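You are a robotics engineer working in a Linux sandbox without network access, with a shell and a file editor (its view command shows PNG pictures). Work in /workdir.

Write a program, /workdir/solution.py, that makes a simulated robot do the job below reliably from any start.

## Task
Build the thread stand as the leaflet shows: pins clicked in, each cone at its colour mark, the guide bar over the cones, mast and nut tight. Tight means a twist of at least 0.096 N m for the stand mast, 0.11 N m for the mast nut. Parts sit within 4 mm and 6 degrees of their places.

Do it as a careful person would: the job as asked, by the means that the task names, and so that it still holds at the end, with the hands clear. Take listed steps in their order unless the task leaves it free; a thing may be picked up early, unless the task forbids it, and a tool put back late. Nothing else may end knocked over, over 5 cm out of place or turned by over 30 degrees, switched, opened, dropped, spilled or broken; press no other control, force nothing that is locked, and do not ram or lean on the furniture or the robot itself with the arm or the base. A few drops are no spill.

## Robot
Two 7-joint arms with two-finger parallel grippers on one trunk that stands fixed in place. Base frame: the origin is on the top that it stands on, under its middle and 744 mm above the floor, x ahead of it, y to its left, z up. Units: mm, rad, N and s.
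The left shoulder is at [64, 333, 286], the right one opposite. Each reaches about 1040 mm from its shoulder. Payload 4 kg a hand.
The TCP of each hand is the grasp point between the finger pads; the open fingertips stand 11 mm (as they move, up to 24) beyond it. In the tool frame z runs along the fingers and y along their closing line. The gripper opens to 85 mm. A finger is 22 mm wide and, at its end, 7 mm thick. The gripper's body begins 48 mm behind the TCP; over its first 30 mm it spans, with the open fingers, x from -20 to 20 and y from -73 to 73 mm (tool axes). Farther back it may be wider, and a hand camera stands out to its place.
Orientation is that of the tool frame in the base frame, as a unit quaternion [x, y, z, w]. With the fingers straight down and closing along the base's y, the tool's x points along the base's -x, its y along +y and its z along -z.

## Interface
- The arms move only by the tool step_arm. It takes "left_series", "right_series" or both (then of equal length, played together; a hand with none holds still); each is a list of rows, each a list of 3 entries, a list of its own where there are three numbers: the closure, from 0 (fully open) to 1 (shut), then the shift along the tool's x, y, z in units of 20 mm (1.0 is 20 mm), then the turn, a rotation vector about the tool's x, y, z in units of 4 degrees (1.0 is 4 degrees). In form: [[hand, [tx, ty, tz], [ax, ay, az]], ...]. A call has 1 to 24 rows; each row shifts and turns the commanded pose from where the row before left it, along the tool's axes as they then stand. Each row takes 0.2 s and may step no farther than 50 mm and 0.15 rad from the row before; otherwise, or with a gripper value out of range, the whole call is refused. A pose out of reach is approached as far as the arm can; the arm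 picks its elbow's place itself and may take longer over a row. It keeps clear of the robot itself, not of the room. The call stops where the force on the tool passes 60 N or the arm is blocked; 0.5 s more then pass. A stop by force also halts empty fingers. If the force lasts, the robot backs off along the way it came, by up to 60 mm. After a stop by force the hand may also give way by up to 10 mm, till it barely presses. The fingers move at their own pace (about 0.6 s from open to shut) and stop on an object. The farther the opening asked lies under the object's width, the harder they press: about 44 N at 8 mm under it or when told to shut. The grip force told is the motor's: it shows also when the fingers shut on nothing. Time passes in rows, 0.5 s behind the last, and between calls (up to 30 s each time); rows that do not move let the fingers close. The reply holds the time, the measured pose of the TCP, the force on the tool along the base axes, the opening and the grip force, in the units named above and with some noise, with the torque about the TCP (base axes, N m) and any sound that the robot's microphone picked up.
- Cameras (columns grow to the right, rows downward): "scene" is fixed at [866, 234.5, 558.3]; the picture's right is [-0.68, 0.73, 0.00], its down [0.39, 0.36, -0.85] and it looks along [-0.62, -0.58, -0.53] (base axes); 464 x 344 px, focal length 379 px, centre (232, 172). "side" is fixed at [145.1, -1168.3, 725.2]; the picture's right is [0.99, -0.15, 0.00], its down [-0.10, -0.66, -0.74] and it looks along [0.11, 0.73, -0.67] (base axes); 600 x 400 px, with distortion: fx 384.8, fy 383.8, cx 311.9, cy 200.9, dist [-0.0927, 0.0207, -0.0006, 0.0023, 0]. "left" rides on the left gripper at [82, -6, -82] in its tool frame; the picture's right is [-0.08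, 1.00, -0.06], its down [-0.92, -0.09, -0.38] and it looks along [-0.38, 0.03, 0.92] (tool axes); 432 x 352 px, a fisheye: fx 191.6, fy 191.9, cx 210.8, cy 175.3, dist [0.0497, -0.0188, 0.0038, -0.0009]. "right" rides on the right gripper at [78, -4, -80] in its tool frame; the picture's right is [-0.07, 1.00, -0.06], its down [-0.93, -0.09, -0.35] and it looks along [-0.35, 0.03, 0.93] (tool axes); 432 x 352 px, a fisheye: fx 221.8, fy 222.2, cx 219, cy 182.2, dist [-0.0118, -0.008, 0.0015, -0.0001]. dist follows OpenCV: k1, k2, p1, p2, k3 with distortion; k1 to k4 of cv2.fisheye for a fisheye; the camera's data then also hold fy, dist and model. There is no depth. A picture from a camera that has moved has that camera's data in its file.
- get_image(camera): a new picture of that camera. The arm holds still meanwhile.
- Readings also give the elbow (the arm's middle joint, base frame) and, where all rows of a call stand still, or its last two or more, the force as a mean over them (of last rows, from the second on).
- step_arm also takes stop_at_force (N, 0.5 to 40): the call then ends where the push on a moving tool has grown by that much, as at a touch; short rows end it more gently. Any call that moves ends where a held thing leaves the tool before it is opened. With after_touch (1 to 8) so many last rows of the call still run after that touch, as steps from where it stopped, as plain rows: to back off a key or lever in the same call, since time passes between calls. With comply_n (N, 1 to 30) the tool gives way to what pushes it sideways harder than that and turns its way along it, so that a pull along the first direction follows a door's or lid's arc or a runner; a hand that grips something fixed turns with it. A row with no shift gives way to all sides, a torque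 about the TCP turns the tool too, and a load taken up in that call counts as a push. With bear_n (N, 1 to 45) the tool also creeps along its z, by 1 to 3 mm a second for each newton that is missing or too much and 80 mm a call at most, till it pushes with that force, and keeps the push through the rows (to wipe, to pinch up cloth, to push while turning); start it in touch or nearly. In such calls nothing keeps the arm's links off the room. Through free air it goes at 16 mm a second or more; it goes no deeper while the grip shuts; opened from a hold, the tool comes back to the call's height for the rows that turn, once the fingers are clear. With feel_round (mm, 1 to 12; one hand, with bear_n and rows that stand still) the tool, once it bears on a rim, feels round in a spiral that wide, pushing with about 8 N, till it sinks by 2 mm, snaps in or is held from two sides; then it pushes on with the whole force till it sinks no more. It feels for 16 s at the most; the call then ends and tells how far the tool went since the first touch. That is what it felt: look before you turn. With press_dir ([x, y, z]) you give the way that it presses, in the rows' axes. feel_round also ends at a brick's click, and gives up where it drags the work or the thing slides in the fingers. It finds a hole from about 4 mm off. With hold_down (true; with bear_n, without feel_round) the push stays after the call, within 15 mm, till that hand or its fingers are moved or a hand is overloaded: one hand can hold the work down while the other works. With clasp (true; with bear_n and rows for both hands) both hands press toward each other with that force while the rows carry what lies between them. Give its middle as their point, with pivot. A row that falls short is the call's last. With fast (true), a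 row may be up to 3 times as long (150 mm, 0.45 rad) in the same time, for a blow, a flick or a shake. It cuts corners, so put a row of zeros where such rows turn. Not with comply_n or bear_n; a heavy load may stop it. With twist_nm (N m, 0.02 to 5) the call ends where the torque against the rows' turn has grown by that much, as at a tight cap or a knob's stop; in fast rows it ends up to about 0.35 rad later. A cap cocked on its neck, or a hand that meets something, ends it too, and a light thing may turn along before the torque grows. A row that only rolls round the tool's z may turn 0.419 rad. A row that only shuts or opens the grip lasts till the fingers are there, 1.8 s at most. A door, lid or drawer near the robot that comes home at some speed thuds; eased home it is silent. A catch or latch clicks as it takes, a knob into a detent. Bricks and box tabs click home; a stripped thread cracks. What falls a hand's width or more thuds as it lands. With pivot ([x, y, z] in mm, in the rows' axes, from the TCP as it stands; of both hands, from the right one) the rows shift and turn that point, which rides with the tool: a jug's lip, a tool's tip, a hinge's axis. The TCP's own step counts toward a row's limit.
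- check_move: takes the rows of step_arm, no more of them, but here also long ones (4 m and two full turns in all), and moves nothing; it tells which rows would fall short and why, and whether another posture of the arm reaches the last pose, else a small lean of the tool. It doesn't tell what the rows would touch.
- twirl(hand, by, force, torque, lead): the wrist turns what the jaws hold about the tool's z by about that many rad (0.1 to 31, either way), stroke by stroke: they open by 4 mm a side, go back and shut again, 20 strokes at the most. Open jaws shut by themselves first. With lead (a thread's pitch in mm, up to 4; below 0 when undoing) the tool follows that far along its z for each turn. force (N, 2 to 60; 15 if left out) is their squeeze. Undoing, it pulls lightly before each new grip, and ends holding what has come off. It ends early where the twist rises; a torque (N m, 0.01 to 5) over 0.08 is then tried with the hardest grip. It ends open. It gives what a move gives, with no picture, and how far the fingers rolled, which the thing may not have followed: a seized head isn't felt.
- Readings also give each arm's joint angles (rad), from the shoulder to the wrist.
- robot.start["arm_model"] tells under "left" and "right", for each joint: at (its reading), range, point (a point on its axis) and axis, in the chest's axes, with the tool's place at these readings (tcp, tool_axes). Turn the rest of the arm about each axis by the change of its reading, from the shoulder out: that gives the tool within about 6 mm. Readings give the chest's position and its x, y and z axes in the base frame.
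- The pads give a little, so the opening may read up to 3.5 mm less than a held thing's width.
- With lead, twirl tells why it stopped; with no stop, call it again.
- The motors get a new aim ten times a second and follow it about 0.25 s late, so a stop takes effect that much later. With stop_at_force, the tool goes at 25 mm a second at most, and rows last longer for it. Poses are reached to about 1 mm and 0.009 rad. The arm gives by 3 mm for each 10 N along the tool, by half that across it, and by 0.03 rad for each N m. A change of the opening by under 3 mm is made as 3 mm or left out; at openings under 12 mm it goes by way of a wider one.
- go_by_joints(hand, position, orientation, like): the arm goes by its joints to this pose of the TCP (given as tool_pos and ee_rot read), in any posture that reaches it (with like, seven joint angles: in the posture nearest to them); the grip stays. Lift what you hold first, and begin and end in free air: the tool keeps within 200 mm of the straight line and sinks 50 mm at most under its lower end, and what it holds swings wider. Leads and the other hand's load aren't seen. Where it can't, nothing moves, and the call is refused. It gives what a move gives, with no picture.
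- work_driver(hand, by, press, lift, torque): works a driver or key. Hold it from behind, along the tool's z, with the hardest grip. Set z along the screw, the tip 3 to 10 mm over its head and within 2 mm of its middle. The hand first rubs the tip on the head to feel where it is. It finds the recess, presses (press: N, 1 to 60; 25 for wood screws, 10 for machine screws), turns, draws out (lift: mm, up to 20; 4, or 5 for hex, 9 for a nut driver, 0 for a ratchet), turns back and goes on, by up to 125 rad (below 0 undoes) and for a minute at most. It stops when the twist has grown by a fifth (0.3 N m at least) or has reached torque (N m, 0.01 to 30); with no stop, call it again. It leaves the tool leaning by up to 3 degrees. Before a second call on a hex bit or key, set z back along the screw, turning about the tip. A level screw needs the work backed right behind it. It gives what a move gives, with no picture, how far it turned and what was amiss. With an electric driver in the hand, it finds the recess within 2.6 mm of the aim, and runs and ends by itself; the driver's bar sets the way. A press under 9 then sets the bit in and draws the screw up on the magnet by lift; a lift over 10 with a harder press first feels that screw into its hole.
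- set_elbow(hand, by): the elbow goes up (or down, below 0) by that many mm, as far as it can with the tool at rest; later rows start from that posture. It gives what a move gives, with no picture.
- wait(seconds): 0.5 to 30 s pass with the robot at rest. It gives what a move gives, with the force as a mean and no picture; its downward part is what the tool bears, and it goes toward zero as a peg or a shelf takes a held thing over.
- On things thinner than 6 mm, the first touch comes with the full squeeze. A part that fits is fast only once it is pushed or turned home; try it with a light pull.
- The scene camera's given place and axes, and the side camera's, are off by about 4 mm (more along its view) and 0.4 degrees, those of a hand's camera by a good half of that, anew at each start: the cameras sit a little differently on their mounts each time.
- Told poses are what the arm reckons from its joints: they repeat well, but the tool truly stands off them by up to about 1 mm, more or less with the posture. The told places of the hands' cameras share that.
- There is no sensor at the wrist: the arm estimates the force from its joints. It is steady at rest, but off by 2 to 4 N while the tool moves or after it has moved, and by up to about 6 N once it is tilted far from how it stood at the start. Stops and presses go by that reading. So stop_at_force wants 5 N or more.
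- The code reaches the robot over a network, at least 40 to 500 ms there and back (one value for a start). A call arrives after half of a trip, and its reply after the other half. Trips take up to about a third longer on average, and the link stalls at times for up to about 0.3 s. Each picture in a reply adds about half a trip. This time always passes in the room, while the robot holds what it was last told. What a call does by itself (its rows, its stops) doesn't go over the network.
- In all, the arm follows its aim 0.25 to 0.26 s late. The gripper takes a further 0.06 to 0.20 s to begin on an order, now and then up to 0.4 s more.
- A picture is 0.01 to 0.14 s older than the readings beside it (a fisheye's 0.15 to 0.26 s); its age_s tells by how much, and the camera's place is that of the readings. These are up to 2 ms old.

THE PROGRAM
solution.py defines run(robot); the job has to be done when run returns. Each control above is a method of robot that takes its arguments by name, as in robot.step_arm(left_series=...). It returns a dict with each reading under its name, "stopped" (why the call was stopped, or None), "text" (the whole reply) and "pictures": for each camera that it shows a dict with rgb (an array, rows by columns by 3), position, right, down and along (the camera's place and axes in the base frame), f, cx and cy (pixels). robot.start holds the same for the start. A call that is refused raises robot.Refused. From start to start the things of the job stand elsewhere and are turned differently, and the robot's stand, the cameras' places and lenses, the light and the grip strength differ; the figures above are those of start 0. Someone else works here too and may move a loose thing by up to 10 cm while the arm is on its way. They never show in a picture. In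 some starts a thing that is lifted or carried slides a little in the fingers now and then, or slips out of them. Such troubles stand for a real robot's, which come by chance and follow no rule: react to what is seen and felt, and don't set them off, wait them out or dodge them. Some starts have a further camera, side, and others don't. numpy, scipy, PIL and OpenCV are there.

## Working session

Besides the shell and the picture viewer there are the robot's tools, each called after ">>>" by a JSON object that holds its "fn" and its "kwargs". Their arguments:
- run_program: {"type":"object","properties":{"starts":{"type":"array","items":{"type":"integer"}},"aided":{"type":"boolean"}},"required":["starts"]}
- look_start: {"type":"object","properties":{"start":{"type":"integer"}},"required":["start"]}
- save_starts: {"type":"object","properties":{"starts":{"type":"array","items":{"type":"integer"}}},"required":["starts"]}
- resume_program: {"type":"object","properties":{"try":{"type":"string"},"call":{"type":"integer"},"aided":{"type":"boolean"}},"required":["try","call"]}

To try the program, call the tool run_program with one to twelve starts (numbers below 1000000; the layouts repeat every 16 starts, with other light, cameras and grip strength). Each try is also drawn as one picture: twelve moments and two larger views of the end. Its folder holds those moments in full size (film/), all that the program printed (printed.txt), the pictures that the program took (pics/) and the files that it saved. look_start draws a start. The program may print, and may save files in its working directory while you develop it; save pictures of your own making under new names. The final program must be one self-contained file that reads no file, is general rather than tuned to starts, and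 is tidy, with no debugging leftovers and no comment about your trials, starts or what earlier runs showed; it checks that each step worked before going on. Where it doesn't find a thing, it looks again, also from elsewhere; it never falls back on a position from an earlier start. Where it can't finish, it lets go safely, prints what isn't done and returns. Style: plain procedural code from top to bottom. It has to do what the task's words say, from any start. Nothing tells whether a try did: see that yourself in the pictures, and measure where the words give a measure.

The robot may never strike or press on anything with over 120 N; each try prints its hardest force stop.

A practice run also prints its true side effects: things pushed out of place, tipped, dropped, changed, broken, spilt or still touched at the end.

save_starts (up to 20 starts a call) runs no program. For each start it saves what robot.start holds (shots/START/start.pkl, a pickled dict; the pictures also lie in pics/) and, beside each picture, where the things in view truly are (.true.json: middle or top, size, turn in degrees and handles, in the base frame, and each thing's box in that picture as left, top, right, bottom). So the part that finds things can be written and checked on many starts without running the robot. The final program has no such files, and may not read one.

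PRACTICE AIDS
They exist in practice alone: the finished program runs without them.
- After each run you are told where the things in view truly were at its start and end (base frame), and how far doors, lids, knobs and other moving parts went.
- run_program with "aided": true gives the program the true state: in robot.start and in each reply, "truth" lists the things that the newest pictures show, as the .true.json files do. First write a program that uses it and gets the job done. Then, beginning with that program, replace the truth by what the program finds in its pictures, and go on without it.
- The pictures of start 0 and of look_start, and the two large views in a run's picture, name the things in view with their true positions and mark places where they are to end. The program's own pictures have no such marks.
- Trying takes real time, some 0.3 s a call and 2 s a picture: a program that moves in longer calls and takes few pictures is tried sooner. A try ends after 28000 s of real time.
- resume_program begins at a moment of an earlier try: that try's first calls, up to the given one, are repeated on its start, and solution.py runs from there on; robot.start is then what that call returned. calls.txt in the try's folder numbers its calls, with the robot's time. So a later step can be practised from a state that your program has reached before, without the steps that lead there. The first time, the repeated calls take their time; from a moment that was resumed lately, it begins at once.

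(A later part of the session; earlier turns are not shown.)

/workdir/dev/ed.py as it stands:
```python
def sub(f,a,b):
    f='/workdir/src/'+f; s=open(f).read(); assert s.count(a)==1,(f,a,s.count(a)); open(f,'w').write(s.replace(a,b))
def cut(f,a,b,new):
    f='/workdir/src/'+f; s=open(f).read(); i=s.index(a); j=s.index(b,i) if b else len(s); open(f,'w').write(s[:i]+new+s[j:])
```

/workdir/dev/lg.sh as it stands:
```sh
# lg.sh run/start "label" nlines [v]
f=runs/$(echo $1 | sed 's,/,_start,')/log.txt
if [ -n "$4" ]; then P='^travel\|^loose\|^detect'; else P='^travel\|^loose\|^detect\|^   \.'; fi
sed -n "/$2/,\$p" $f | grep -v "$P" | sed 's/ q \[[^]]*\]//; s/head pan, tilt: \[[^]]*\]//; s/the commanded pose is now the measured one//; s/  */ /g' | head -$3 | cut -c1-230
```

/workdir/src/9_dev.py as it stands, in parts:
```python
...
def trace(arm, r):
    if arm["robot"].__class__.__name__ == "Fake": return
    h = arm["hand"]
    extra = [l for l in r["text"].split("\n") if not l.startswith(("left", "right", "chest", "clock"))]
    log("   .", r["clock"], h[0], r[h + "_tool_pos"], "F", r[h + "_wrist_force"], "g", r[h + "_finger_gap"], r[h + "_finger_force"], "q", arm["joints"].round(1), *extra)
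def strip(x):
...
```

```bash
cd /workdir && sed -i 's/ stops so far: [0-9]*, the hardest at [0-9]* N//; s/ head pan, tilt: \[[^]]*\]//; s/; the commanded pose.*//; s/ (\(left\|right\) hand)//; s/the force on the tool changed by as much as was asked/TOUCH/' runs/01[56]_start*/log.txt && cd dev && python - <<'E'
from ed import *
sub('9_dev.py','''extra = [l for l in r["text"].split("\\n") if not l.startswith(("left", "right", "chest", "clock"))]''','''extra = [l.split("; the commanded")[0].replace("the force on the tool changed by as much as was asked", "TOUCH") for l in r["text"].split("\\n") if not l.startswith(("left", "right", "chest", "clock", "stops so", "head pan"))]''')
E
cd ..; sh dev/lg.sh 016/34 "===== nut 0.0 0" 120 v | grep -v "^ \. .* g 41\.[0-9] 0\.[0-9]$\|^ view" | cut -c1-170 | head -50; grep -B6 "passed its limit" runs/016_start{34,41}/log.txt | sed 's/ q \[[^]]*\]//' | cut -c26-150
```

```text
===== nut 0.0 0
 wall 79102
plan nut 0.1 lean 0.0 tilt 0.0 True [ 0. 0. 184.96]
 . 1144.1 r [288.4, -213.2, 190.8] F [2.0, 0.1, 1.1] g 33.5 0.2
 . 1147.3 r [147.2, 2.4, 72.4] F [3.0, -1.3, 2.8] g 33.5 0.0
 . 1148.1 r [147.2, 2.7, 52.3] F [3.4, 0.1, 0.2] g 33.5 0.1
hover nut 0.75 [ 0.96 -0.74 0. ]
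 . 1154.5 r [147.4, 2.8, 24.2] F [3.5, -1.3, 1.9] g 41.5 0.1 stopped in row 9: TOUCH
floor [-0.28 0.84 -3.04]
 . 1156.4 r [147.5, 2.8, 26.3] F [3.8, -0.5, 2.0] g 26.8 32.2
gap 26.8 26.97 32.2
 . 1157.5 r [147.6, 1.5, 57.8] F [1.1, -0.4, 0.1] g 23.5 2.5
 . 1158.1 r [147.8, 1.5, 62.9] F [1.4, -2.3, 0.2] g 17.5 0.1 stopped in row 1: the held thing left the tool
SETBACK the nut is not in the fingers
 . 1159.1 r [147.5, 1.5, 113.6] F [1.2, -0.9, 0.9] g 17.5 0.0
===== nut 0.0 1
 wall 79119
 . 1161.2 r [178.0, -50.0, 261.0] F [2.7, 0.4, -0.2] g 17.5 0.0
 . 1162.0 r [177.8, -49.8, 260.6] F [2.8, 0.4, -0.2] g 17.5 0.0
 . 1162.8 r [177.8, -49.8, 260.6] F [2.7, 0.5, -0.2] g 17.5 0.1
no view [ 62.31 -26.42 260.82] there is no free way
 . 1164.7 r [102.5, -165.7, 260.7] F [1.0, 1.6, 0.4] g 17.5 0.1
 . 1165.5 r [102.5, -165.5, 260.7] F [1.0, 1.5, 0.3] g 17.5 0.0
 . 1166.2 r [102.6, -165.5, 260.7] F [1.0, 1.5, 0.4] g 17.5 0.1
search nut [147.77 0.66 39.15] [(0.62, array([146., 1., 2.]), 1), (0.51, array([146., 1., -2.]), 1), (0.49, array([148., 2., 10.]), 1), (0.23, array([151., 143., 2.]), 1)
 . 1170.7 r [120.8, -60.5, 184.3] F [2.7, -1.1, 2.4] g 17.5 0.0
 . 1174.1 r [123.5, 11.2, 67.7] F [0.6, -1.4, 1.8] g 17.5 0.1
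 . 1174.9 r [123.5, 11.3, 68.0] F [0.6, -1.5, 1.8] g 17.5 0.0
 . 1175.6 r [123.5, 11.3, 68.0] F [0.6, -1.4, 1.8] g 17.5 0.0
 . 1179.2 r [131.8, -5.6, 86.1] F [0.6, 1.4, 0.1] g 17.5 0.2
 . 1182.5 r [140.2, -22.9, 102.6] F [1.2, 0.0, -0.6] g 17.5 0.1
 . 1183.2 r [140.2, -22.9, 102.5] F [1.1, 0.1, -0.6] g 17.5 0.0
 . 1184.0 r [140.2, -22.9, 102.6] F [1.1, 0.0, -0.5] g 17.5 0.0
 . 1188.2 r [154.1, -15.8, 84.2] F [1.7, 0.3, 0.4] g 17.5 0.0
 . 1192.5 r [171.7, -1.0, 68.1] F [2.0, -0.4, 1.9] g 17.5 0.0
 . 1193.2 r [171.8, -0.9, 68.3] F [2.0, -0.4, 1.9] g 17.5 0.1
 . 1194.0 r [171.8, -0.9, 68.3] F [1.9, -0.3, 1.9] g 17.5 0.0
examined 0.67 [(0.67, array([146.72, 0.65, 3.41]), array([0.05, 0.06, 1. ]))] -13.46
plan nut 0.1 lean 0.0 tilt 0.0 True [ 0. 0. 184.96]
 . 1195.0 r [171.5, -1.1, 74.1] F [2.2, 0.6, 0.1] g 17.5 0.1
 . 1199.0 r [160.5, -6.3, 70.8] F [2.8, 0.3, 0.8] g 17.5 0.1
 . 1202.7 r [146.5, 0.5, 73.7] F [0.9, -1.9, -0.7] g 17.5 0.0
 . 1203.5 r [146.6, 0.6, 53.5] F [0.9, -1.6, -0.7] g 17.5 0.2
hover nut 0.7 [0.61 0.78 0. ]
floor [-0.03 0.17 -3.8 ]
 . 1212.1 r [147.3, 1.9, 26.1] F [1.0, -1.1, 0.9] g 26.5 38.4
gap 26.5 26.97 38.4
 . 1213.3 r [147.1, 1.0, 58.9] F [0.8, 0.0, 0.8] g 17.2 0.1 stopped in row 3: the held thing left the tool
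SETBACK the nut is not in the fingers
 . 1214.4 r [147.6, 0.8, 109.6] F [2.7, -2.1, 0.3] g 17.2 0.1
   . 378.9 r [185.2, -431.8, 124.0] F [2.6, -1.4, 4.2] g 0.0 28.9
   . 379.6 r [184.8, -431.3, 122.6] F [1.8, -0.8, 8.2] g 0.0 28.9
   . 380.4 r [185.3, -431.5, 120.8] F [1.9, -0.4, 10.3] g 0.0 28.9
   . 381.2 r [185.6, -431.5, 120.3] F [2.2, -0.9, 15.8] g 0.0 28.7
   . 381.9 r [185.3, -432.8, 119.4] F [2.8, -1.3, 20.6] g 0.0 29.0
   . 382.7 r [185.4, -431.8, 118.8] F [3.0, -1.3, 25.8] g 0.0 29.0
   . 383.7 r [183.6, -430.3, 115.4] F [1.6, -1.1, 1.9] g 0.0 29.0 heard: snap stopped in row 1: the force on the tool passed 

   . 542.8 r [292.2, -738.0, 116.8] F [1.1, -0.9, 5.6] g 0.0 30.1
   . 543.7 r [293.0, -739.2, 115.3] F [1.7, -0.8, 8.0] g 0.0 29.7
   . 544.7 r [292.4, -738.5, 115.2] F [2.8, -0.3, 10.7] g 0.0 30.1
   . 545.6 r [292.3, -738.9, 114.2] F [1.3, -0.8, 14.2] g 0.0 29.9
   . 546.5 r [292.7, -739.6, 113.6] F [1.5, -1.5, 17.0] g 0.0 29.4
   . 547.5 r [293.1, -738.7, 113.2] F [0.2, -2.2, 19.6] g 0.0 29.8
   . 548.6 r [292.2, -737.2, 109.5] F [0.7, -1.8, 2.3] g 0.0 32.2 heard: snap stopped in row 1: the force on the tool passed 
```

```bash
cd /workdir && for s in 36 47 37; do echo "#### $s"; awk '/^=====/{blk=$0} {print}' runs/016_start$s/log.txt | grep -v "^   \.\|^travel\|wall\|^detect" | sed 's/array//g; s/  */ /g' | awk '/SETBACK/&&!f{f=1; print p2; print p1} {p2=p1; p1=$0} f{print}' | tr '\n' '|' | sed 's/| view \([0-9]*\)/ v\1/g' | tr '|' '\n' | cut -c1-260 | head -22; done; grep "^loose" runs/016_start{36,47}/log.txt | grep pin | grep -o "'pin', array([^)]*)" | tr '\n' ' '
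```

```text
#### 36
 view 27
hover pin 0.1 [ 2.52 -0.38 0. ]
SETBACK the pin is not where it was
===== pin -128.0 1 v28 v29 v30
search pin [ 260.93 -225.55 6.29] [(0.52, ([ 167., -124., 7.]), 0), (0.5, ([ 168., -124., 5.]), 1), (0.28, ([ 140., -405., 10.]), 93), (0.28, ([ 168., -124., 21.]), 1), (0.26, ([ 265., -233., 16.]), 87)] v31 v32 v33
examined 0.17 [(0.41, ([ 167.08, -124.52, 5.92]), ([0., 0., 1.])), (0.45, ([ 167.42, -123.68, 106.73]), ([-0.01, -0.01, -1. ]))] -1.9
no view [ 207.4 -390.18 69.77] a pose is out of reach v34 v35
examined 0.25 [(0.42, ([ 147.59, -406.88, 2.35]), ([0.99, 0.12, 0. ])), (0.34, ([ 231.52, -397.24, 2.07]), ([-0.99, -0.11, 0.01]))] -22.69 v36 v37 v38
search pin [271.97 -5.27 6.29] [(0.31, ([111., 163., 12.]), 89), (0.3, ([108., 159., 24.]), 89), (0.3, ([121., 160., 24.]), 90), (0.3, ([145., 163., 23.]), 91), (0.27, ([166., 165., 23.]), 91)] v39 v40 v41
examined 0.26 [(0.33, ([103.27, 165.33, 17.65]), ([-0.99, -0.12, 0.09])), (0.19, ([ 33.66, 158.07, 21.42]), ([0.99, 0.06, 0.08]))] -6.91 v42 v43 v44
examined 0.09 [(0.22, ([138.8 , 166.98, 8.03]), ([-0.99, -0.15, 0.06])), (0.22, ([ 60.08, 157.65, 8.79]), ([1. , 0.09, 0.04]))] -15.8 v45
no view [ 49.78 100.87 264.43] there is no free way v46
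search pin [126.85 80.11 19.43] [(0.38, ([334., 206., 25.]), 91), (0.34, ([340., 192., 12.]), 90), (0.34, ([346., 107., 24.]), 90), (0.3, ([-48., 225., 2.]), 92), (0.3, ([-64., 24., 13.]), 90)] v47 v48 v49
examined 0.27 [(0.34, ([336.75, 207.76, 5.01]), ([ 0.12, -0.99, -0.03])), (0.25, ([347.54, 114.81, 3.86]), ([-0.11, 0.99, -0.02]))] -22.43
plan pin 19.31 lean -48.0 tilt 91.94 True [ 17.63 -118.85 -8.45] v50
hover pin 0.34 [-0.72 -0.45 0. ]
floor [-0.11 -0.63 0.01]
gap 0.0 11.26 28.9
SETBACK the fingers did not close on the pin
===== pin -128.0 2 v51 v52 v53
search pin [336.75 207.76 5.01] [(0.36, ([152., 178., 29.]), 87), (0.35, ([166., 180., 29.]), 86), (0.35, ([125., 175., 29.]), 86), (0.34, ([102., 167., 9.]), 93), (0.33, ([120., 174., 29.]), 89)] v54 v55 v56
examined 0.25 [(0.27, ([150.09, 173.35, 25.77]), ([-0.99, -0.14, 0.08])), (0.3, ([ 59.11, 161.43, 29.58]), ([ 0.99, 0.13, -0.04]))] 1.36 v57 v58
#### 47
 view 27
hover pin -0.04 [-1.19 -2.47 0. ]
SETBACK the pin is not where it was
===== pin -128.0 1 v28 v29 v30
search pin [ 179.58 -141.13 1.73] [(0.3, ([ 117., -283., 5.]), 93), (0.28, ([ 109., -286., -1.]), 91), (0.26, ([ -44., -256., -1.]), 90), (0.26, ([ -35., -254., 1.]), 87), (0.25, ([ -37., -254., 7.]), 91)]
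plan pin 2.69 lean -8.0 tilt 0.24 True [ -5.52 -121.48 -8.55] v31
hover pin 0.45 [0.25 1.32 0. ]
gap 11.2 11.4 32.9 v32
stand 0.71 [0.65 0.88 0. ] -0.0
held 0.47 [ 0.3 -0.09 0. ] free 0.47 [1.78 0. 1.02] [ 1.89 1.63 12.25]
off [0.29 0.34 2.39]
depth 4.81 over home [-0.21 -0.46 9.44] v33
stand 0.74 [-0.18 -0.26 0. ] 0.01
placed 0.54 [0. 0.47 8.55] [-0.18 -0.24 0. ] high 0.54 9.62
pressed 0.0 [ 0.18 -0.06 -1.71] 1 22.6 v34
stand 0.75 [-0.15 0.02 0. ] 0.07
placed 0.48 [-0.02 0.08 -0.9 ] [-0.08 0.24 -0. ] high 0.48 -0.9
===== pin 128.0 0
SETBACK no grip suits the pin
===== pin 128.0 1
SETBACK no grip suits the pin
===== pin 128.0 2
#### 37
hover pin 0.41 [-0.38 0.98 0. ]
gap 11.7 11.77 25.6
SETBACK the pin is not in the fingers
===== pin 52.0 1 v24 v25 v26
search pin [ 114.86 -605.21 173.52] [(0.41, ([ 107., -611., 1.]), 1), (0.39, ([ 107., -611., -1.]), 1), (0.38, ([ 29., -804., 5.]), 92), (0.31, ([ 104., -481., 3.]), 92), (0.27, ([ 124., -456., 14.]), 3)] v27 v28 v29
examined 0.39 [(0.22, ([ 103.28, -612.19, -7.29]), ([0.04, 0.01, 1. ])), (0.41, ([ 103.1 , -611.46, 98.12]), ([ 0.02, -0.01, -1. ]))] -9.89
plan pin 7.26 lean -16.0 tilt 0.17 True [ 8.83 50.22 -8.82] v30
hover pin 0.53 [-0.07 0.31 0. ]
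gap 11.7 11.77 25.3 v31
stand 0.77 [0.18 0.86 0. ] 0.11
held 0.5 [ 0.6 -0.16 0. ] free 0.5 [-0.24 -0.05 0.62] [ 33.73 0.21 120.26]
off [-0.37 -0.05 2.21]
depth 7.79 over home [0.18 0.01 6.92] v32
stand 0.75 [ 0.03 -0.08 0. ] -0.01
placed 0.51 [-0.36 0.24 6.73] [ 0.44 0.21 -0. ] high 0.51 6.73
pressed 12.0 [-0.36 0.26 -1.49] 1 15.4 v33
stand 0.77 [-0.45 -0.01 0. ] 0.0
placed 0.4 [-0.12 0.1 -0.57] [0.19 0.14 0. ] high 0.4 -0.57
===== pin -128.0 0
plan pin 2.41 lean -8.0 tilt 0.06 True [ -21.53 -123.65 -8.82] v34
hover pin 0.5 [-0.01 0.16 0. ]
gap 11.7 11.77 25.5 v35
'pin', array([115.23,  44.81,   6.29]) 'pin', array([126.32, -11.04,   6.36]) 'pin', array([156.35, -65.08,   6.4 ]) 'pin', array([ 260.93, -225.55,    6.29]) 'pin', array([115.23,  44.81,   6.29]) 'pin', array([126.32, -11.04,   6.36]) 'pin', array([156.35, -65.08,   6.4 ]) 'pin', array([ 260.93, -225.55,    6.29]) 'pin', array([ 122.96, -655.81,    1.65]) 'pin', array([ 137.97, -776.25,    1.59]) 'pin', array([ 129.87, -716.15,    1.75]) 'pin', array([ 122.96, -655.81,    1.65]) 'pin', array([ 137.97, -776.25,    1.59]) 'pin', array([ 129.87, -716.15,    1.75]) 'pin', array([ 179.58, -141.13,    1.73]) 
```

```bash
cd /workdir && for s in 32 33 34 35 36 37 38 39 40 41 42 47; do echo "$s: $(grep '^detect pin' runs/016_start$s/log.txt | cut -c12- | tr '\n' ' ')  mast $(grep '^detect mast' runs/016_start$s/log.txt | cut -c13-28 | tr '\n' ' ') nut $(grep '^detect nut' runs/016_start$s/log.txt | cut -c12-22 | tr '\n' ' ')"; done; grep "^loose" runs/016_start37/log.txt | tail -1 | grep -o "'pin', array([^)]*)" | tr '\n' ' '; for k in cone pad holder bar; do echo; echo $k; for s in 32 33 34 35 36 37 38 39 40 41 42 47; do echo "$(grep "^detect $k" runs/016_start$s/log.txt | sed 's/detect [a-z]* //' | cut -c1-31 | tr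 '\n' ' ')"; done; done
```

```text
32: [0.46 0.51 0.42 0.32 0.16 0.18 0.16 0.16] []   mast [0.15 0.13 0.11  [0.46 0.17 0.16   nut [0.33 0.35  [0.58 0.23  
33: [0.48 0.4  0.5  0.37 0.16 0.2  0.19 0.16] []   mast [0.19 0.14 0.17  [0.55 0.21 0.21   nut [0.28 0.25  [0.45 0.21  
34: [0.48 0.5  0.35 0.29 0.19 0.21 0.17 0.16] []   mast [0.15 0.15 0.14  [0.57 0.25 0.22   nut [0.37 0.38  [0.55 0.22  
35: [0.37 0.46 0.2  0.16 0.24 0.16 0.14 0.37] []   mast [0.19 0.13 0.17  [0.58 0.19 0.18   nut [0.24 0.2   [0.63 0.18  
36: [0.46 0.47 0.33 0.26 0.2  0.26 0.18 0.23] []   mast [0.19 0.16 0.16  [0.55 0.17 0.17   nut [0.36 0.33  [0.68 0.24  
37: [0.45 0.4  0.29 0.38 0.19 0.18 0.15 0.15] []   mast [0.32 0.12 0.13  [0.54 0.17 0.13   nut [0.31 0.34  [0.71 0.25  
38: [0.37 0.32 0.22 0.44 0.33 0.21 0.15 0.16] []   mast [0.15 0.13 0.12  [0.49 0.2  0.2    nut [0.25 0.24  [0.58 0.2   
39: [0.41 0.35 0.41 0.37 0.16 0.21 0.19 0.14] []   mast [0.21 0.15 0.12  [0.48 0.35 0.24   nut [0.33 0.26  [0.65 0.23  
40: [0.46 0.45 0.47 0.3  0.19 0.17 0.17 0.15] []   mast [0.22 0.12 0.17  [0.57 0.22 0.18   nut [0.33 0.27  [0.68 0.23  
41: [0.48 0.35 0.34 0.44 0.17 0.14 0.16 0.13] []   mast [0.3  0.14 0.14  [0.47 0.17 0.2    nut [0.23 0.24  [0.57 0.24  
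42: [0.36 0.39 0.38 0.17 0.15 0.14 0.37 0.12] []   mast [0.09 0.12 0.12  [0.5  0.26 0.25   nut [0.28 0.24  [0.6  0.19  
47: [0.45 0.32 0.39 0.22 0.13 0.2  0.18 0.15] [0.23 0.2  0.23 0.14 0.13]   mast [0.18 0.15 0.14  [0.56 0.2  0.18   nut [0.23 0.19  [0.52 0.19  
'pin', array([  62.48, -685.43,    1.08]) 'pin', array([  53.58, -629.75,    1.02]) 'pin', array([  44.96, -567.82,    1.06]) 'pin', array([   5.82, -742.77,    1.08]) 
cone
[0.2  0.16 0.16 0.2  0.14 0.14  [0.77 0.73 0.79 0.56 0.15 0.13  
[0.16 0.15 0.19 0.12 0.12 0.14  [0.76 0.65 0.77 0.56 0.12 0.13  
[0.22 0.2  0.18 0.14 0.13 0.12  [0.77 0.73 0.67 0.54 0.16 0.14  
[0.16 0.16 0.15 0.16 0.15 0.21  [0.72 0.69 0.73 0.56 0.14 0.14  
[0.17 0.15 0.15 0.15 0.14 0.14  [0.69 0.76 0.7  0.56 0.14 0.15  
[0.19 0.18 0.15 0.16 0.13 0.14  [0.7  0.76 0.79 0.56 0.22 0.13  
[0.15 0.17 0.15 0.12 0.14 0.13  [0.7  0.67 0.47 0.7  0.12 0.11  
[0.21 0.2  0.21 0.15 0.13 0.13  [0.7  0.79 0.76 0.5  0.12 0.11  
[0.2  0.18 0.14 0.16 0.14 0.13  [0.67 0.8  0.76 0.51 0.16 0.14  
[0.17 0.18 0.12 0.13 0.09 0.11  [0.72 0.68 0.63 0.52 0.14 0.18  
[0.18 0.14 0.13 0.11 0.12 0.14  [0.65 0.53 0.7  0.68 0.13 0.13  
[0.19 0.16 0.14 0.13 0.13 0.12  [0.73 0.71 0.64 0.49 0.15 0.14  

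pad
[0.68 0.69 0.64 0.6  0.28 0.23  [] 
[0.63 0.67 0.66 0.62 0.23 0.2   [] 
[0.68 0.65 0.64 0.7  0.23 0.23  [] 
[0.61 0.64 0.64 0.62 0.19 0.19  [] 
[0.65 0.73 0.69 0.69 0.26 0.2   [] 
[0.65 0.68 0.66 0.66 0.22 0.2   [] 
[0.65 0.65 0.63 0.64 0.18 0.19  [] 
[0.61 0.67 0.66 0.61 0.2  0.19  [] 
[0.71 0.67 0.64 0.67 0.23 0.22  [] 
[0.64 0.6  0.66 0.57 0.19 0.2   [] 
[0.61 0.63 0.62 0.63 0.17 0.17  [] 
[0.64 0.62 0.58 0.58 0.23 0.18  [] 

holder
[0.78 0.75 0.75 0.62 0.16 0.19  [] 
[0.62 0.79 0.79 0.75 0.12 0.13  [] 
[0.74 0.74 0.63 0.73 0.18 0.17  [] 
[0.76 0.67 0.65 0.6  0.19 0.14  [] 
[0.74 0.76 0.74 0.75 0.16 0.16  [] 
[0.75 0.75 0.69 0.74 0.17 0.16  [] 
[0.65 0.73 0.73 0.61 0.14 0.1   [] 
[0.76 0.76 0.72 0.63 0.17 0.13  [] 
[0.76 0.75 0.63 0.76 0.14 0.15  [] 
[0.72 0.69 0.68 0.74 0.15 0.13  [] 
[0.72 0.71 0.57 0.71 0.15 0.14  [] 
[0.68 0.74 0.71 0.69 0.14 0.14  [] 

bar
[0.07 0.08 0.08 0.09 0.08 0.02] [0.76 0.38 0.34 0.77 0.28 0.38] 
[0.02 0.08 0.   0.11 0.03 0.04] [0.7  0.35 0.43 0.7  0.43 0.35] 
[0.03 0.04 0.03 0.   0.02 0.04] [0.79 0.41 0.44 0.79 0.41 0.44] 
[0.02 0.06 0.05 0.05 0.02 0.03] [0.81 0.4  0.46 0.81 0.4  0.46] 
[ 0.04 -0.   -0.04  0.01 -0.04  [0.81 0.4  0.39 0.81 0.39 0.4 ] 
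[-0.02  0.01  0.01  0.02  0.12  [0.78 0.37 0.44 0.78 0.44 0.37] 
[ 0.04  0.04  0.02 -0.01  0.02  [0.66 0.34 0.29 0.66 0.34 0.24] 
[0.04 0.04 0.02 0.04 0.09 0.05] [0.78 0.39 0.38 0.78 0.39 0.38] 
[-0.04 -0.03 -0.   -0.02  0.02  [0.8  0.4  0.45 0.8  0.45 0.4 ] 
[ 0.06  0.01 -0.    0.09  0.04  [0.75 0.42 0.39 0.75 0.39 0.42] 
[ 0.02 -0.01  0.03  0.02  0.01  [0.72 0.35 0.41 0.72 0.35 0.41] 
[ 0.06  0.02  0.12  0.02  0.01  [0.75 0.34 0.25 0.75 0.01 0.22] 
```

```bash
cd /workdir/dev && python R.py 3 1.4 016/36:9-11:raw 016/47:9-11:raw 016/37:9-11:raw
```

```text
(no output)
```

View /workdir/dev/a.png

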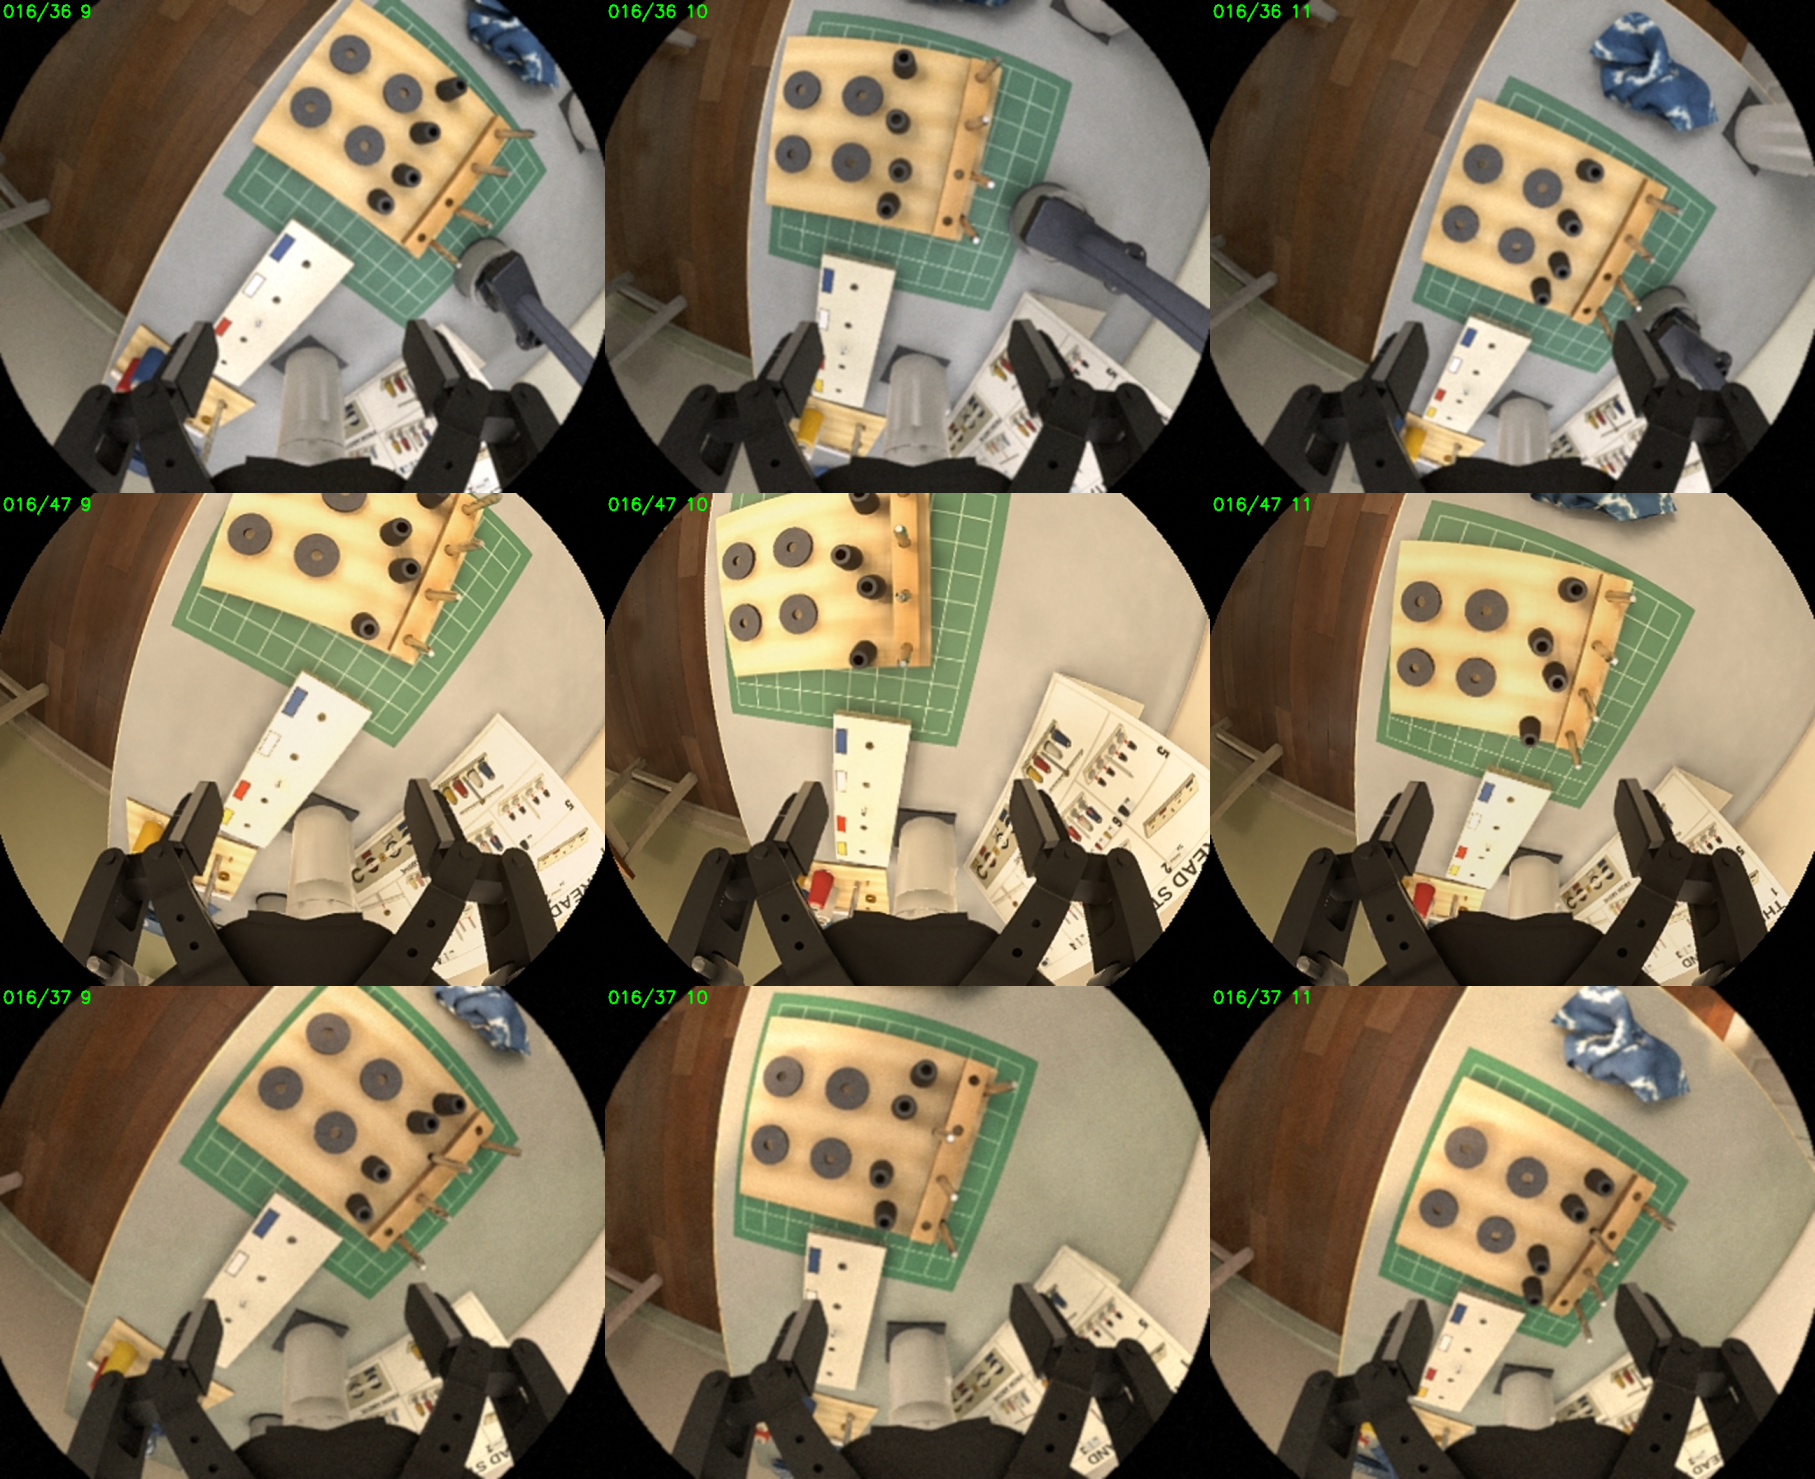

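```bash
cd /workdir/dev && python R.py 3 1.4 016/37:25:raw 016/37:27,28:raw 016/37:29 015/29:33,34:raw;  sh lg.sh 016/37 "===== pin 52.0 0" 22 v 2>/dev/null; cd ..; sh dev/lg.sh 016/37 "===== pin 52.0 0" 22 v | tail -9
```

```text
gap 11.7 11.77 25.6
 . 413.4 r [53.1, -632.6, 112.1] F [-1.3, -0.3, -2.0] g 11.7 25.2
 . 415.4 r [53.4, -632.9, 253.2] F [-0.3, 1.2, -1.3] g 11.7 25.3
 . 417.3 r [115.7, -608.2, 255.4] F [-0.8, 0.7, 1.1] g 2.0 0.0 heard: thud stopped: the held thing left the tool
SETBACK the pin is not in the fingers
 . 418.5 r [115.0, -608.0, 306.0] F [-1.5, 0.9, -1.8] g 2.0 0.0
===== pin 52.0 1
 wall 77706
 . 420.7 r [64.1, -567.8, 259.5] F [0.4, -1.1, 0.2] g 2.0 0.1
```

View /workdir/dev/a.png

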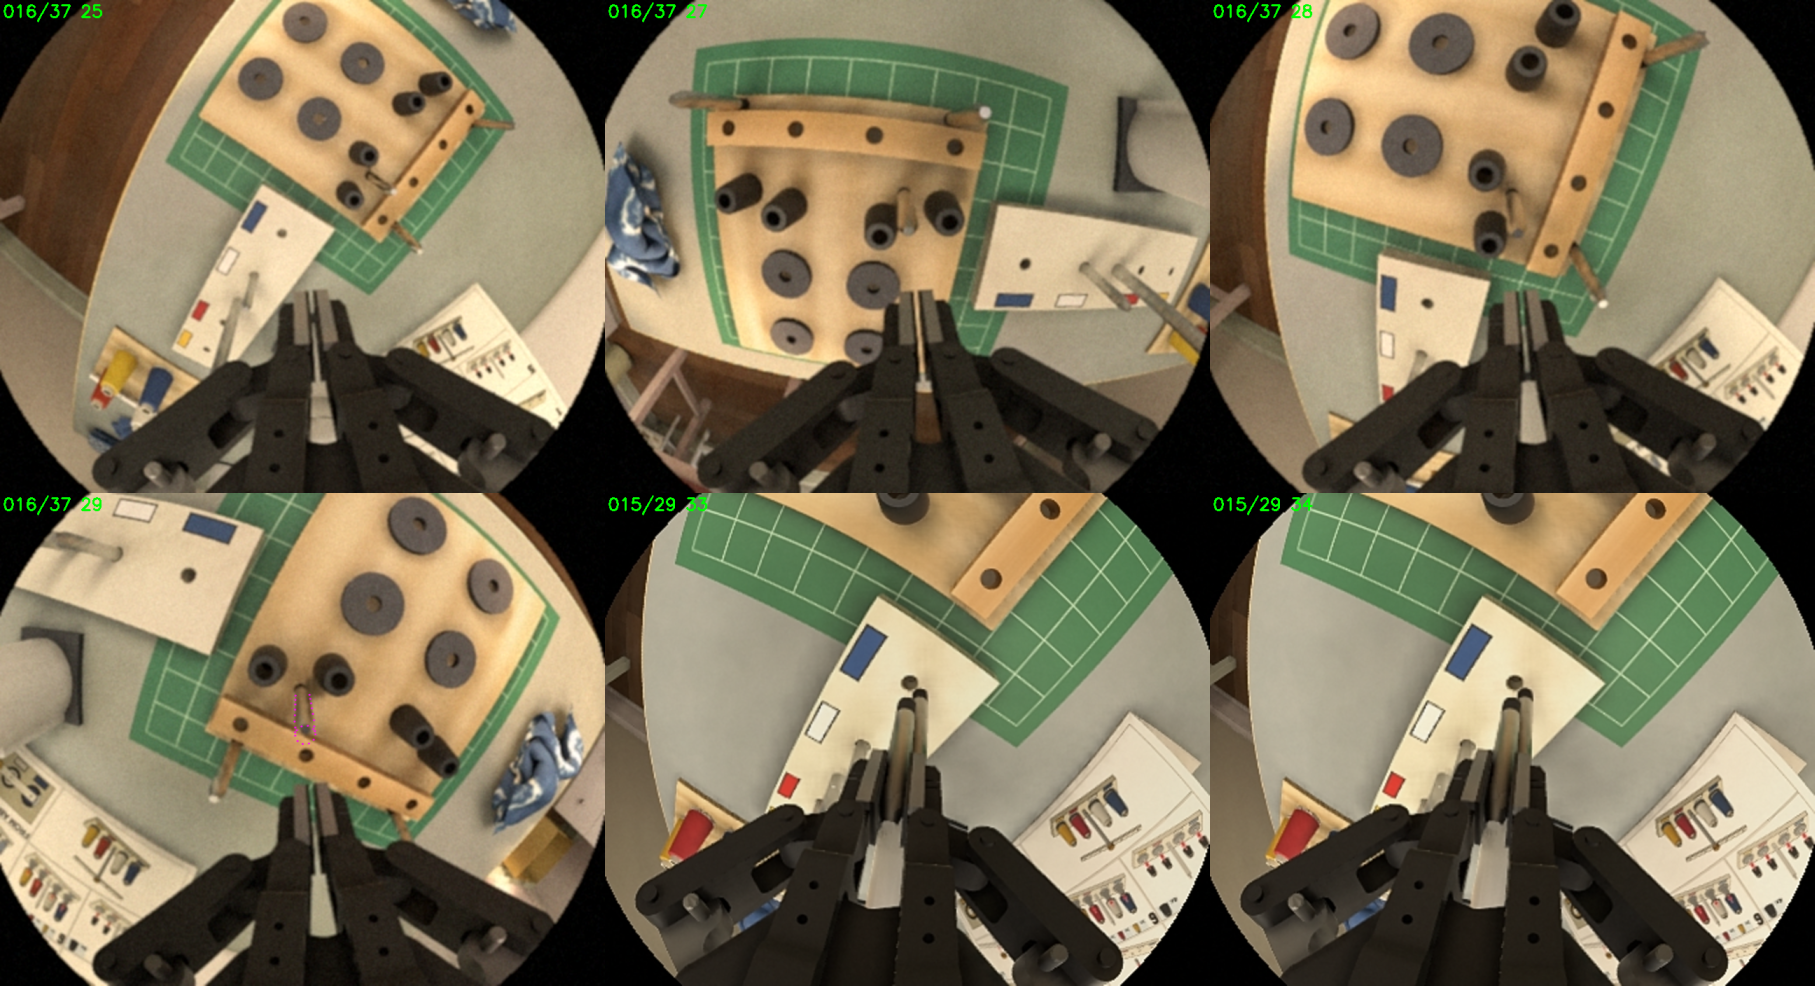

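```bash
cd /workdir; for s in 31 19; do grep -v "^   \.\|^travel\|wall\|^detect" runs/015_start$s/log.txt | sed 's/array//g; s/  */ /g' | awk '/SETBACK/&&!f{f=1} f{print}' | tr '\n' '|' | sed 's/| view \([0-9]*\)/ v\1/g' | tr '|' '\n' | cut -c1-200 | head -8; done; cd dev; python R.py 3 1.4 015/31:30:raw 015/31:33-35:raw 015/19:16,17:raw
```

```text
SETBACK the pin is not in the fingers
===== pin -128.0 1 v30 v31 v32
search pin [ 155.29 -798.69 51.43] [(0.33, ([ 150., -830., 24.]), 88), (0.3, ([ 167., -918., 20.]), 90), (0.26, ([ 152., -858., 2.]), 87), (0.25, ([ 140., -862., -1.]), 89), (0.24, ([ 151., -843., 7.]
examined 0.31 [(0.25, ([ 149.62, -827.42, 34.97]), ([ 0.02, -0.97, -0.23])), (0.31, ([ 157.75, -922.58, 26.69]), ([-0.1 , 0.99, 0.04]))] 6.84
plan pin 34.29 lean 72.0 tilt 87.69 True [ -5.42 -121.59 -8.56] v36
hover pin 0.14 [-0.13 1.24 0. ]
SETBACK the pin is not where it was
===== pin -128.0 2 v37 v38 v39
SETBACK the mast is not in the fingers
===== mast 0.0 1 v16 v17 v18
search mast [ 232.07 -296.4 58.31] [(0.44, ([ 116., -311., -2.]), 90), (0.32, ([ 129., -307., 9.]), 90), (0.31, ([ 124., -305., 0.]), 89), (0.31, ([ 136., -328., 1.]), 89), (0.31, ([ 118., -294., 2.])
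SETBACK no grip suits the mast
===== mast 0.0 2
SETBACK no grip suits the mast
===== mast 0.0 3
SETBACK no grip suits the mast
```

View /workdir/dev/a.png

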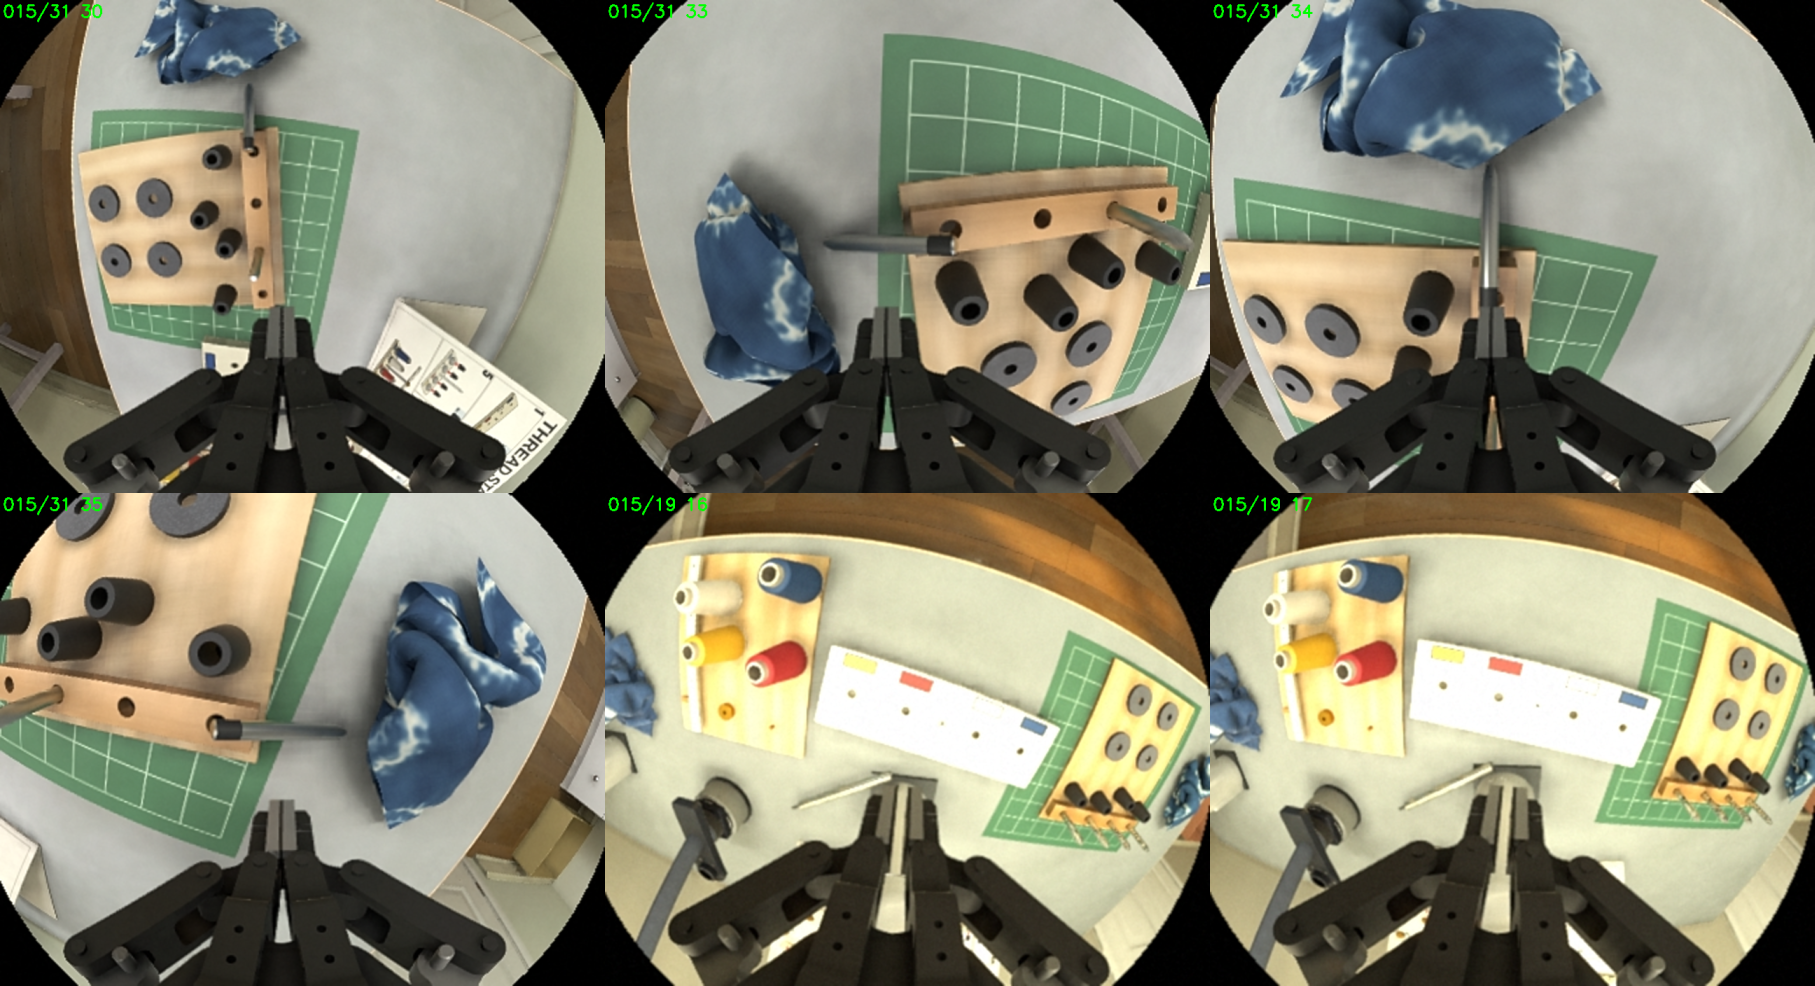

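```bash
cd /workdir; n=$(grep -n "SETBACK there is no free" runs/015_start20/log.txt | head -1 | cut -d: -f1); sed -n "$((n-7)),$((n+8))p" runs/015_start20/log.txt | sed 's/array//g; s/  */ /g' | cut -c1-200; echo; n=$(grep -n "SETBACK it found" runs/016_start36/log.txt | head -1 | cut -d: -f1); sed -n "$((n-6)),$((n+8))p" runs/016_start36/log.txt | sed 's/array//g; s/  */ /g' | cut -c1-200; for s in 32 35 42; do grep wall runs/016_start$s/log.txt | awk '{printf "%d ", $2-p; p=$2}'; echo; done
```

```text
 . 558.8 l [97.0, 164.3, 325.3] F [1.3, 0.1, -0.4] g 0.0 26.6 q [ 1.3 -0.3 -0. 2.1 -0. 1.4 0. ]
 . 562.2 l [-14.5, 170.9, 324.8] F [1.8, 0.9, -0.2] g 0.0 26.7 q [ 1.9 -0.3 -0.1 2.1 -0. 1.4 -0.9]
 . 565.8 l [-101.6, 246.5, 324.5] F [0.9, 0.0, -0.6] g 0.0 26.6 q [ 2.5 -0.3 -0.1 2. -0. 1.4 -1.8]
 . 566.9 l [-101.1, 246.4, 280.4] F [0.9, 0.3, 1.2] g 0.0 26.3 q [ 2.5 -0.3 -0.1 2.2 -0. 1.2 -1.8]
 . 567.7 l [-101.1, 246.5, 280.9] F [0.8, 0.2, 1.1] g 0.0 26.1 q [ 2.5 -0.3 -0.1 2.2 -0. 1.2 -1.8]
 view 40
plan pin 7.26 lean -24.0 tilt 0.14 True [ 7.08 -48.2 -8.43]
SETBACK there is no free way
 . 570.0 l [-101.5, 246.8, 331.2] F [1.0, 0.5, -1.1] g 0.0 26.9 q [ 2.5 -0.3 -0.1 2. -0. 1.4 -1.8]
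===== pin -52.0 2
 wall 76477
plan pin 7.26 lean -24.0 tilt 0.14 True [ 7.08 -48.2 -8.43]
SETBACK there is no free way
===== pin -52.0 3
 wall 76478
plan pin 7.26 lean -24.0 tilt 0.14 True [ 7.08 -48.2 -8.43]

 . 1258.8 l [68.9, -163.6, 87.5] F [-1.4, -0.8, 1.6] g 24.8 0.2 q [ 1.6 0.7 0. 1.6 -0. 0.8 -1.8]
 view 93
examined 0.27 [(0.3, ([ 143.17, -153.06, 37.24]), ([-0.99, -0.12, 0.03])), (0.15, ([ 47.13, -162.39, 34.47]), ([0.99, 0.09, 0.05]))] 12.55
plan pin 12.85 lean -32.0 tilt 88.4 True [ 17.63 -118.85 -8.45]
travel [ 80.72 -160.62 84.79] top 124.79 400 2
 . 1260.6 l [68.8, -163.7, 124.9] F [-1.1, 0.2, 1.6] g 24.8 0.0 q [ 1.6 0.6 0. 1.6 -0. 0.9 -1.8]
SETBACK it found no way there; nothing moved
 . 1262.1 l [68.9, -163.7, 175.5] F [-0.5, -0.2, -1.0] g 24.8 0.0 q [ 1.6 0.6 0. 1.5 -0. 1. -1.8]
===== pin -128.0 3
 wall 78528
plan pin 12.85 lean -32.0 tilt 88.4 True [ 17.63 -118.85 -8.45]
travel [ 80.72 -160.62 84.79] top 84.79 400 2
SETBACK it found no way there; nothing moved
 . 1263.8 l [68.9, -163.4, 225.9] F [-0.7, 0.4, -0.9] g 24.8 0.0 q [ 1.6 0.5 0. 1.5 -0. 1.2 -1.8]
===== pin -128.0 4
77468 235 68 71 67 68 69 76 48 52 13 102 87 62 57 53 58 56 42 61 
77448 217 52 61 64 56 66 66 56 48 48 48 45 42 44 49 51 43 66 
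77417 204 58 63 60 54 72 78 44 58 41 49 52 72 65 44 62 50 53 
```

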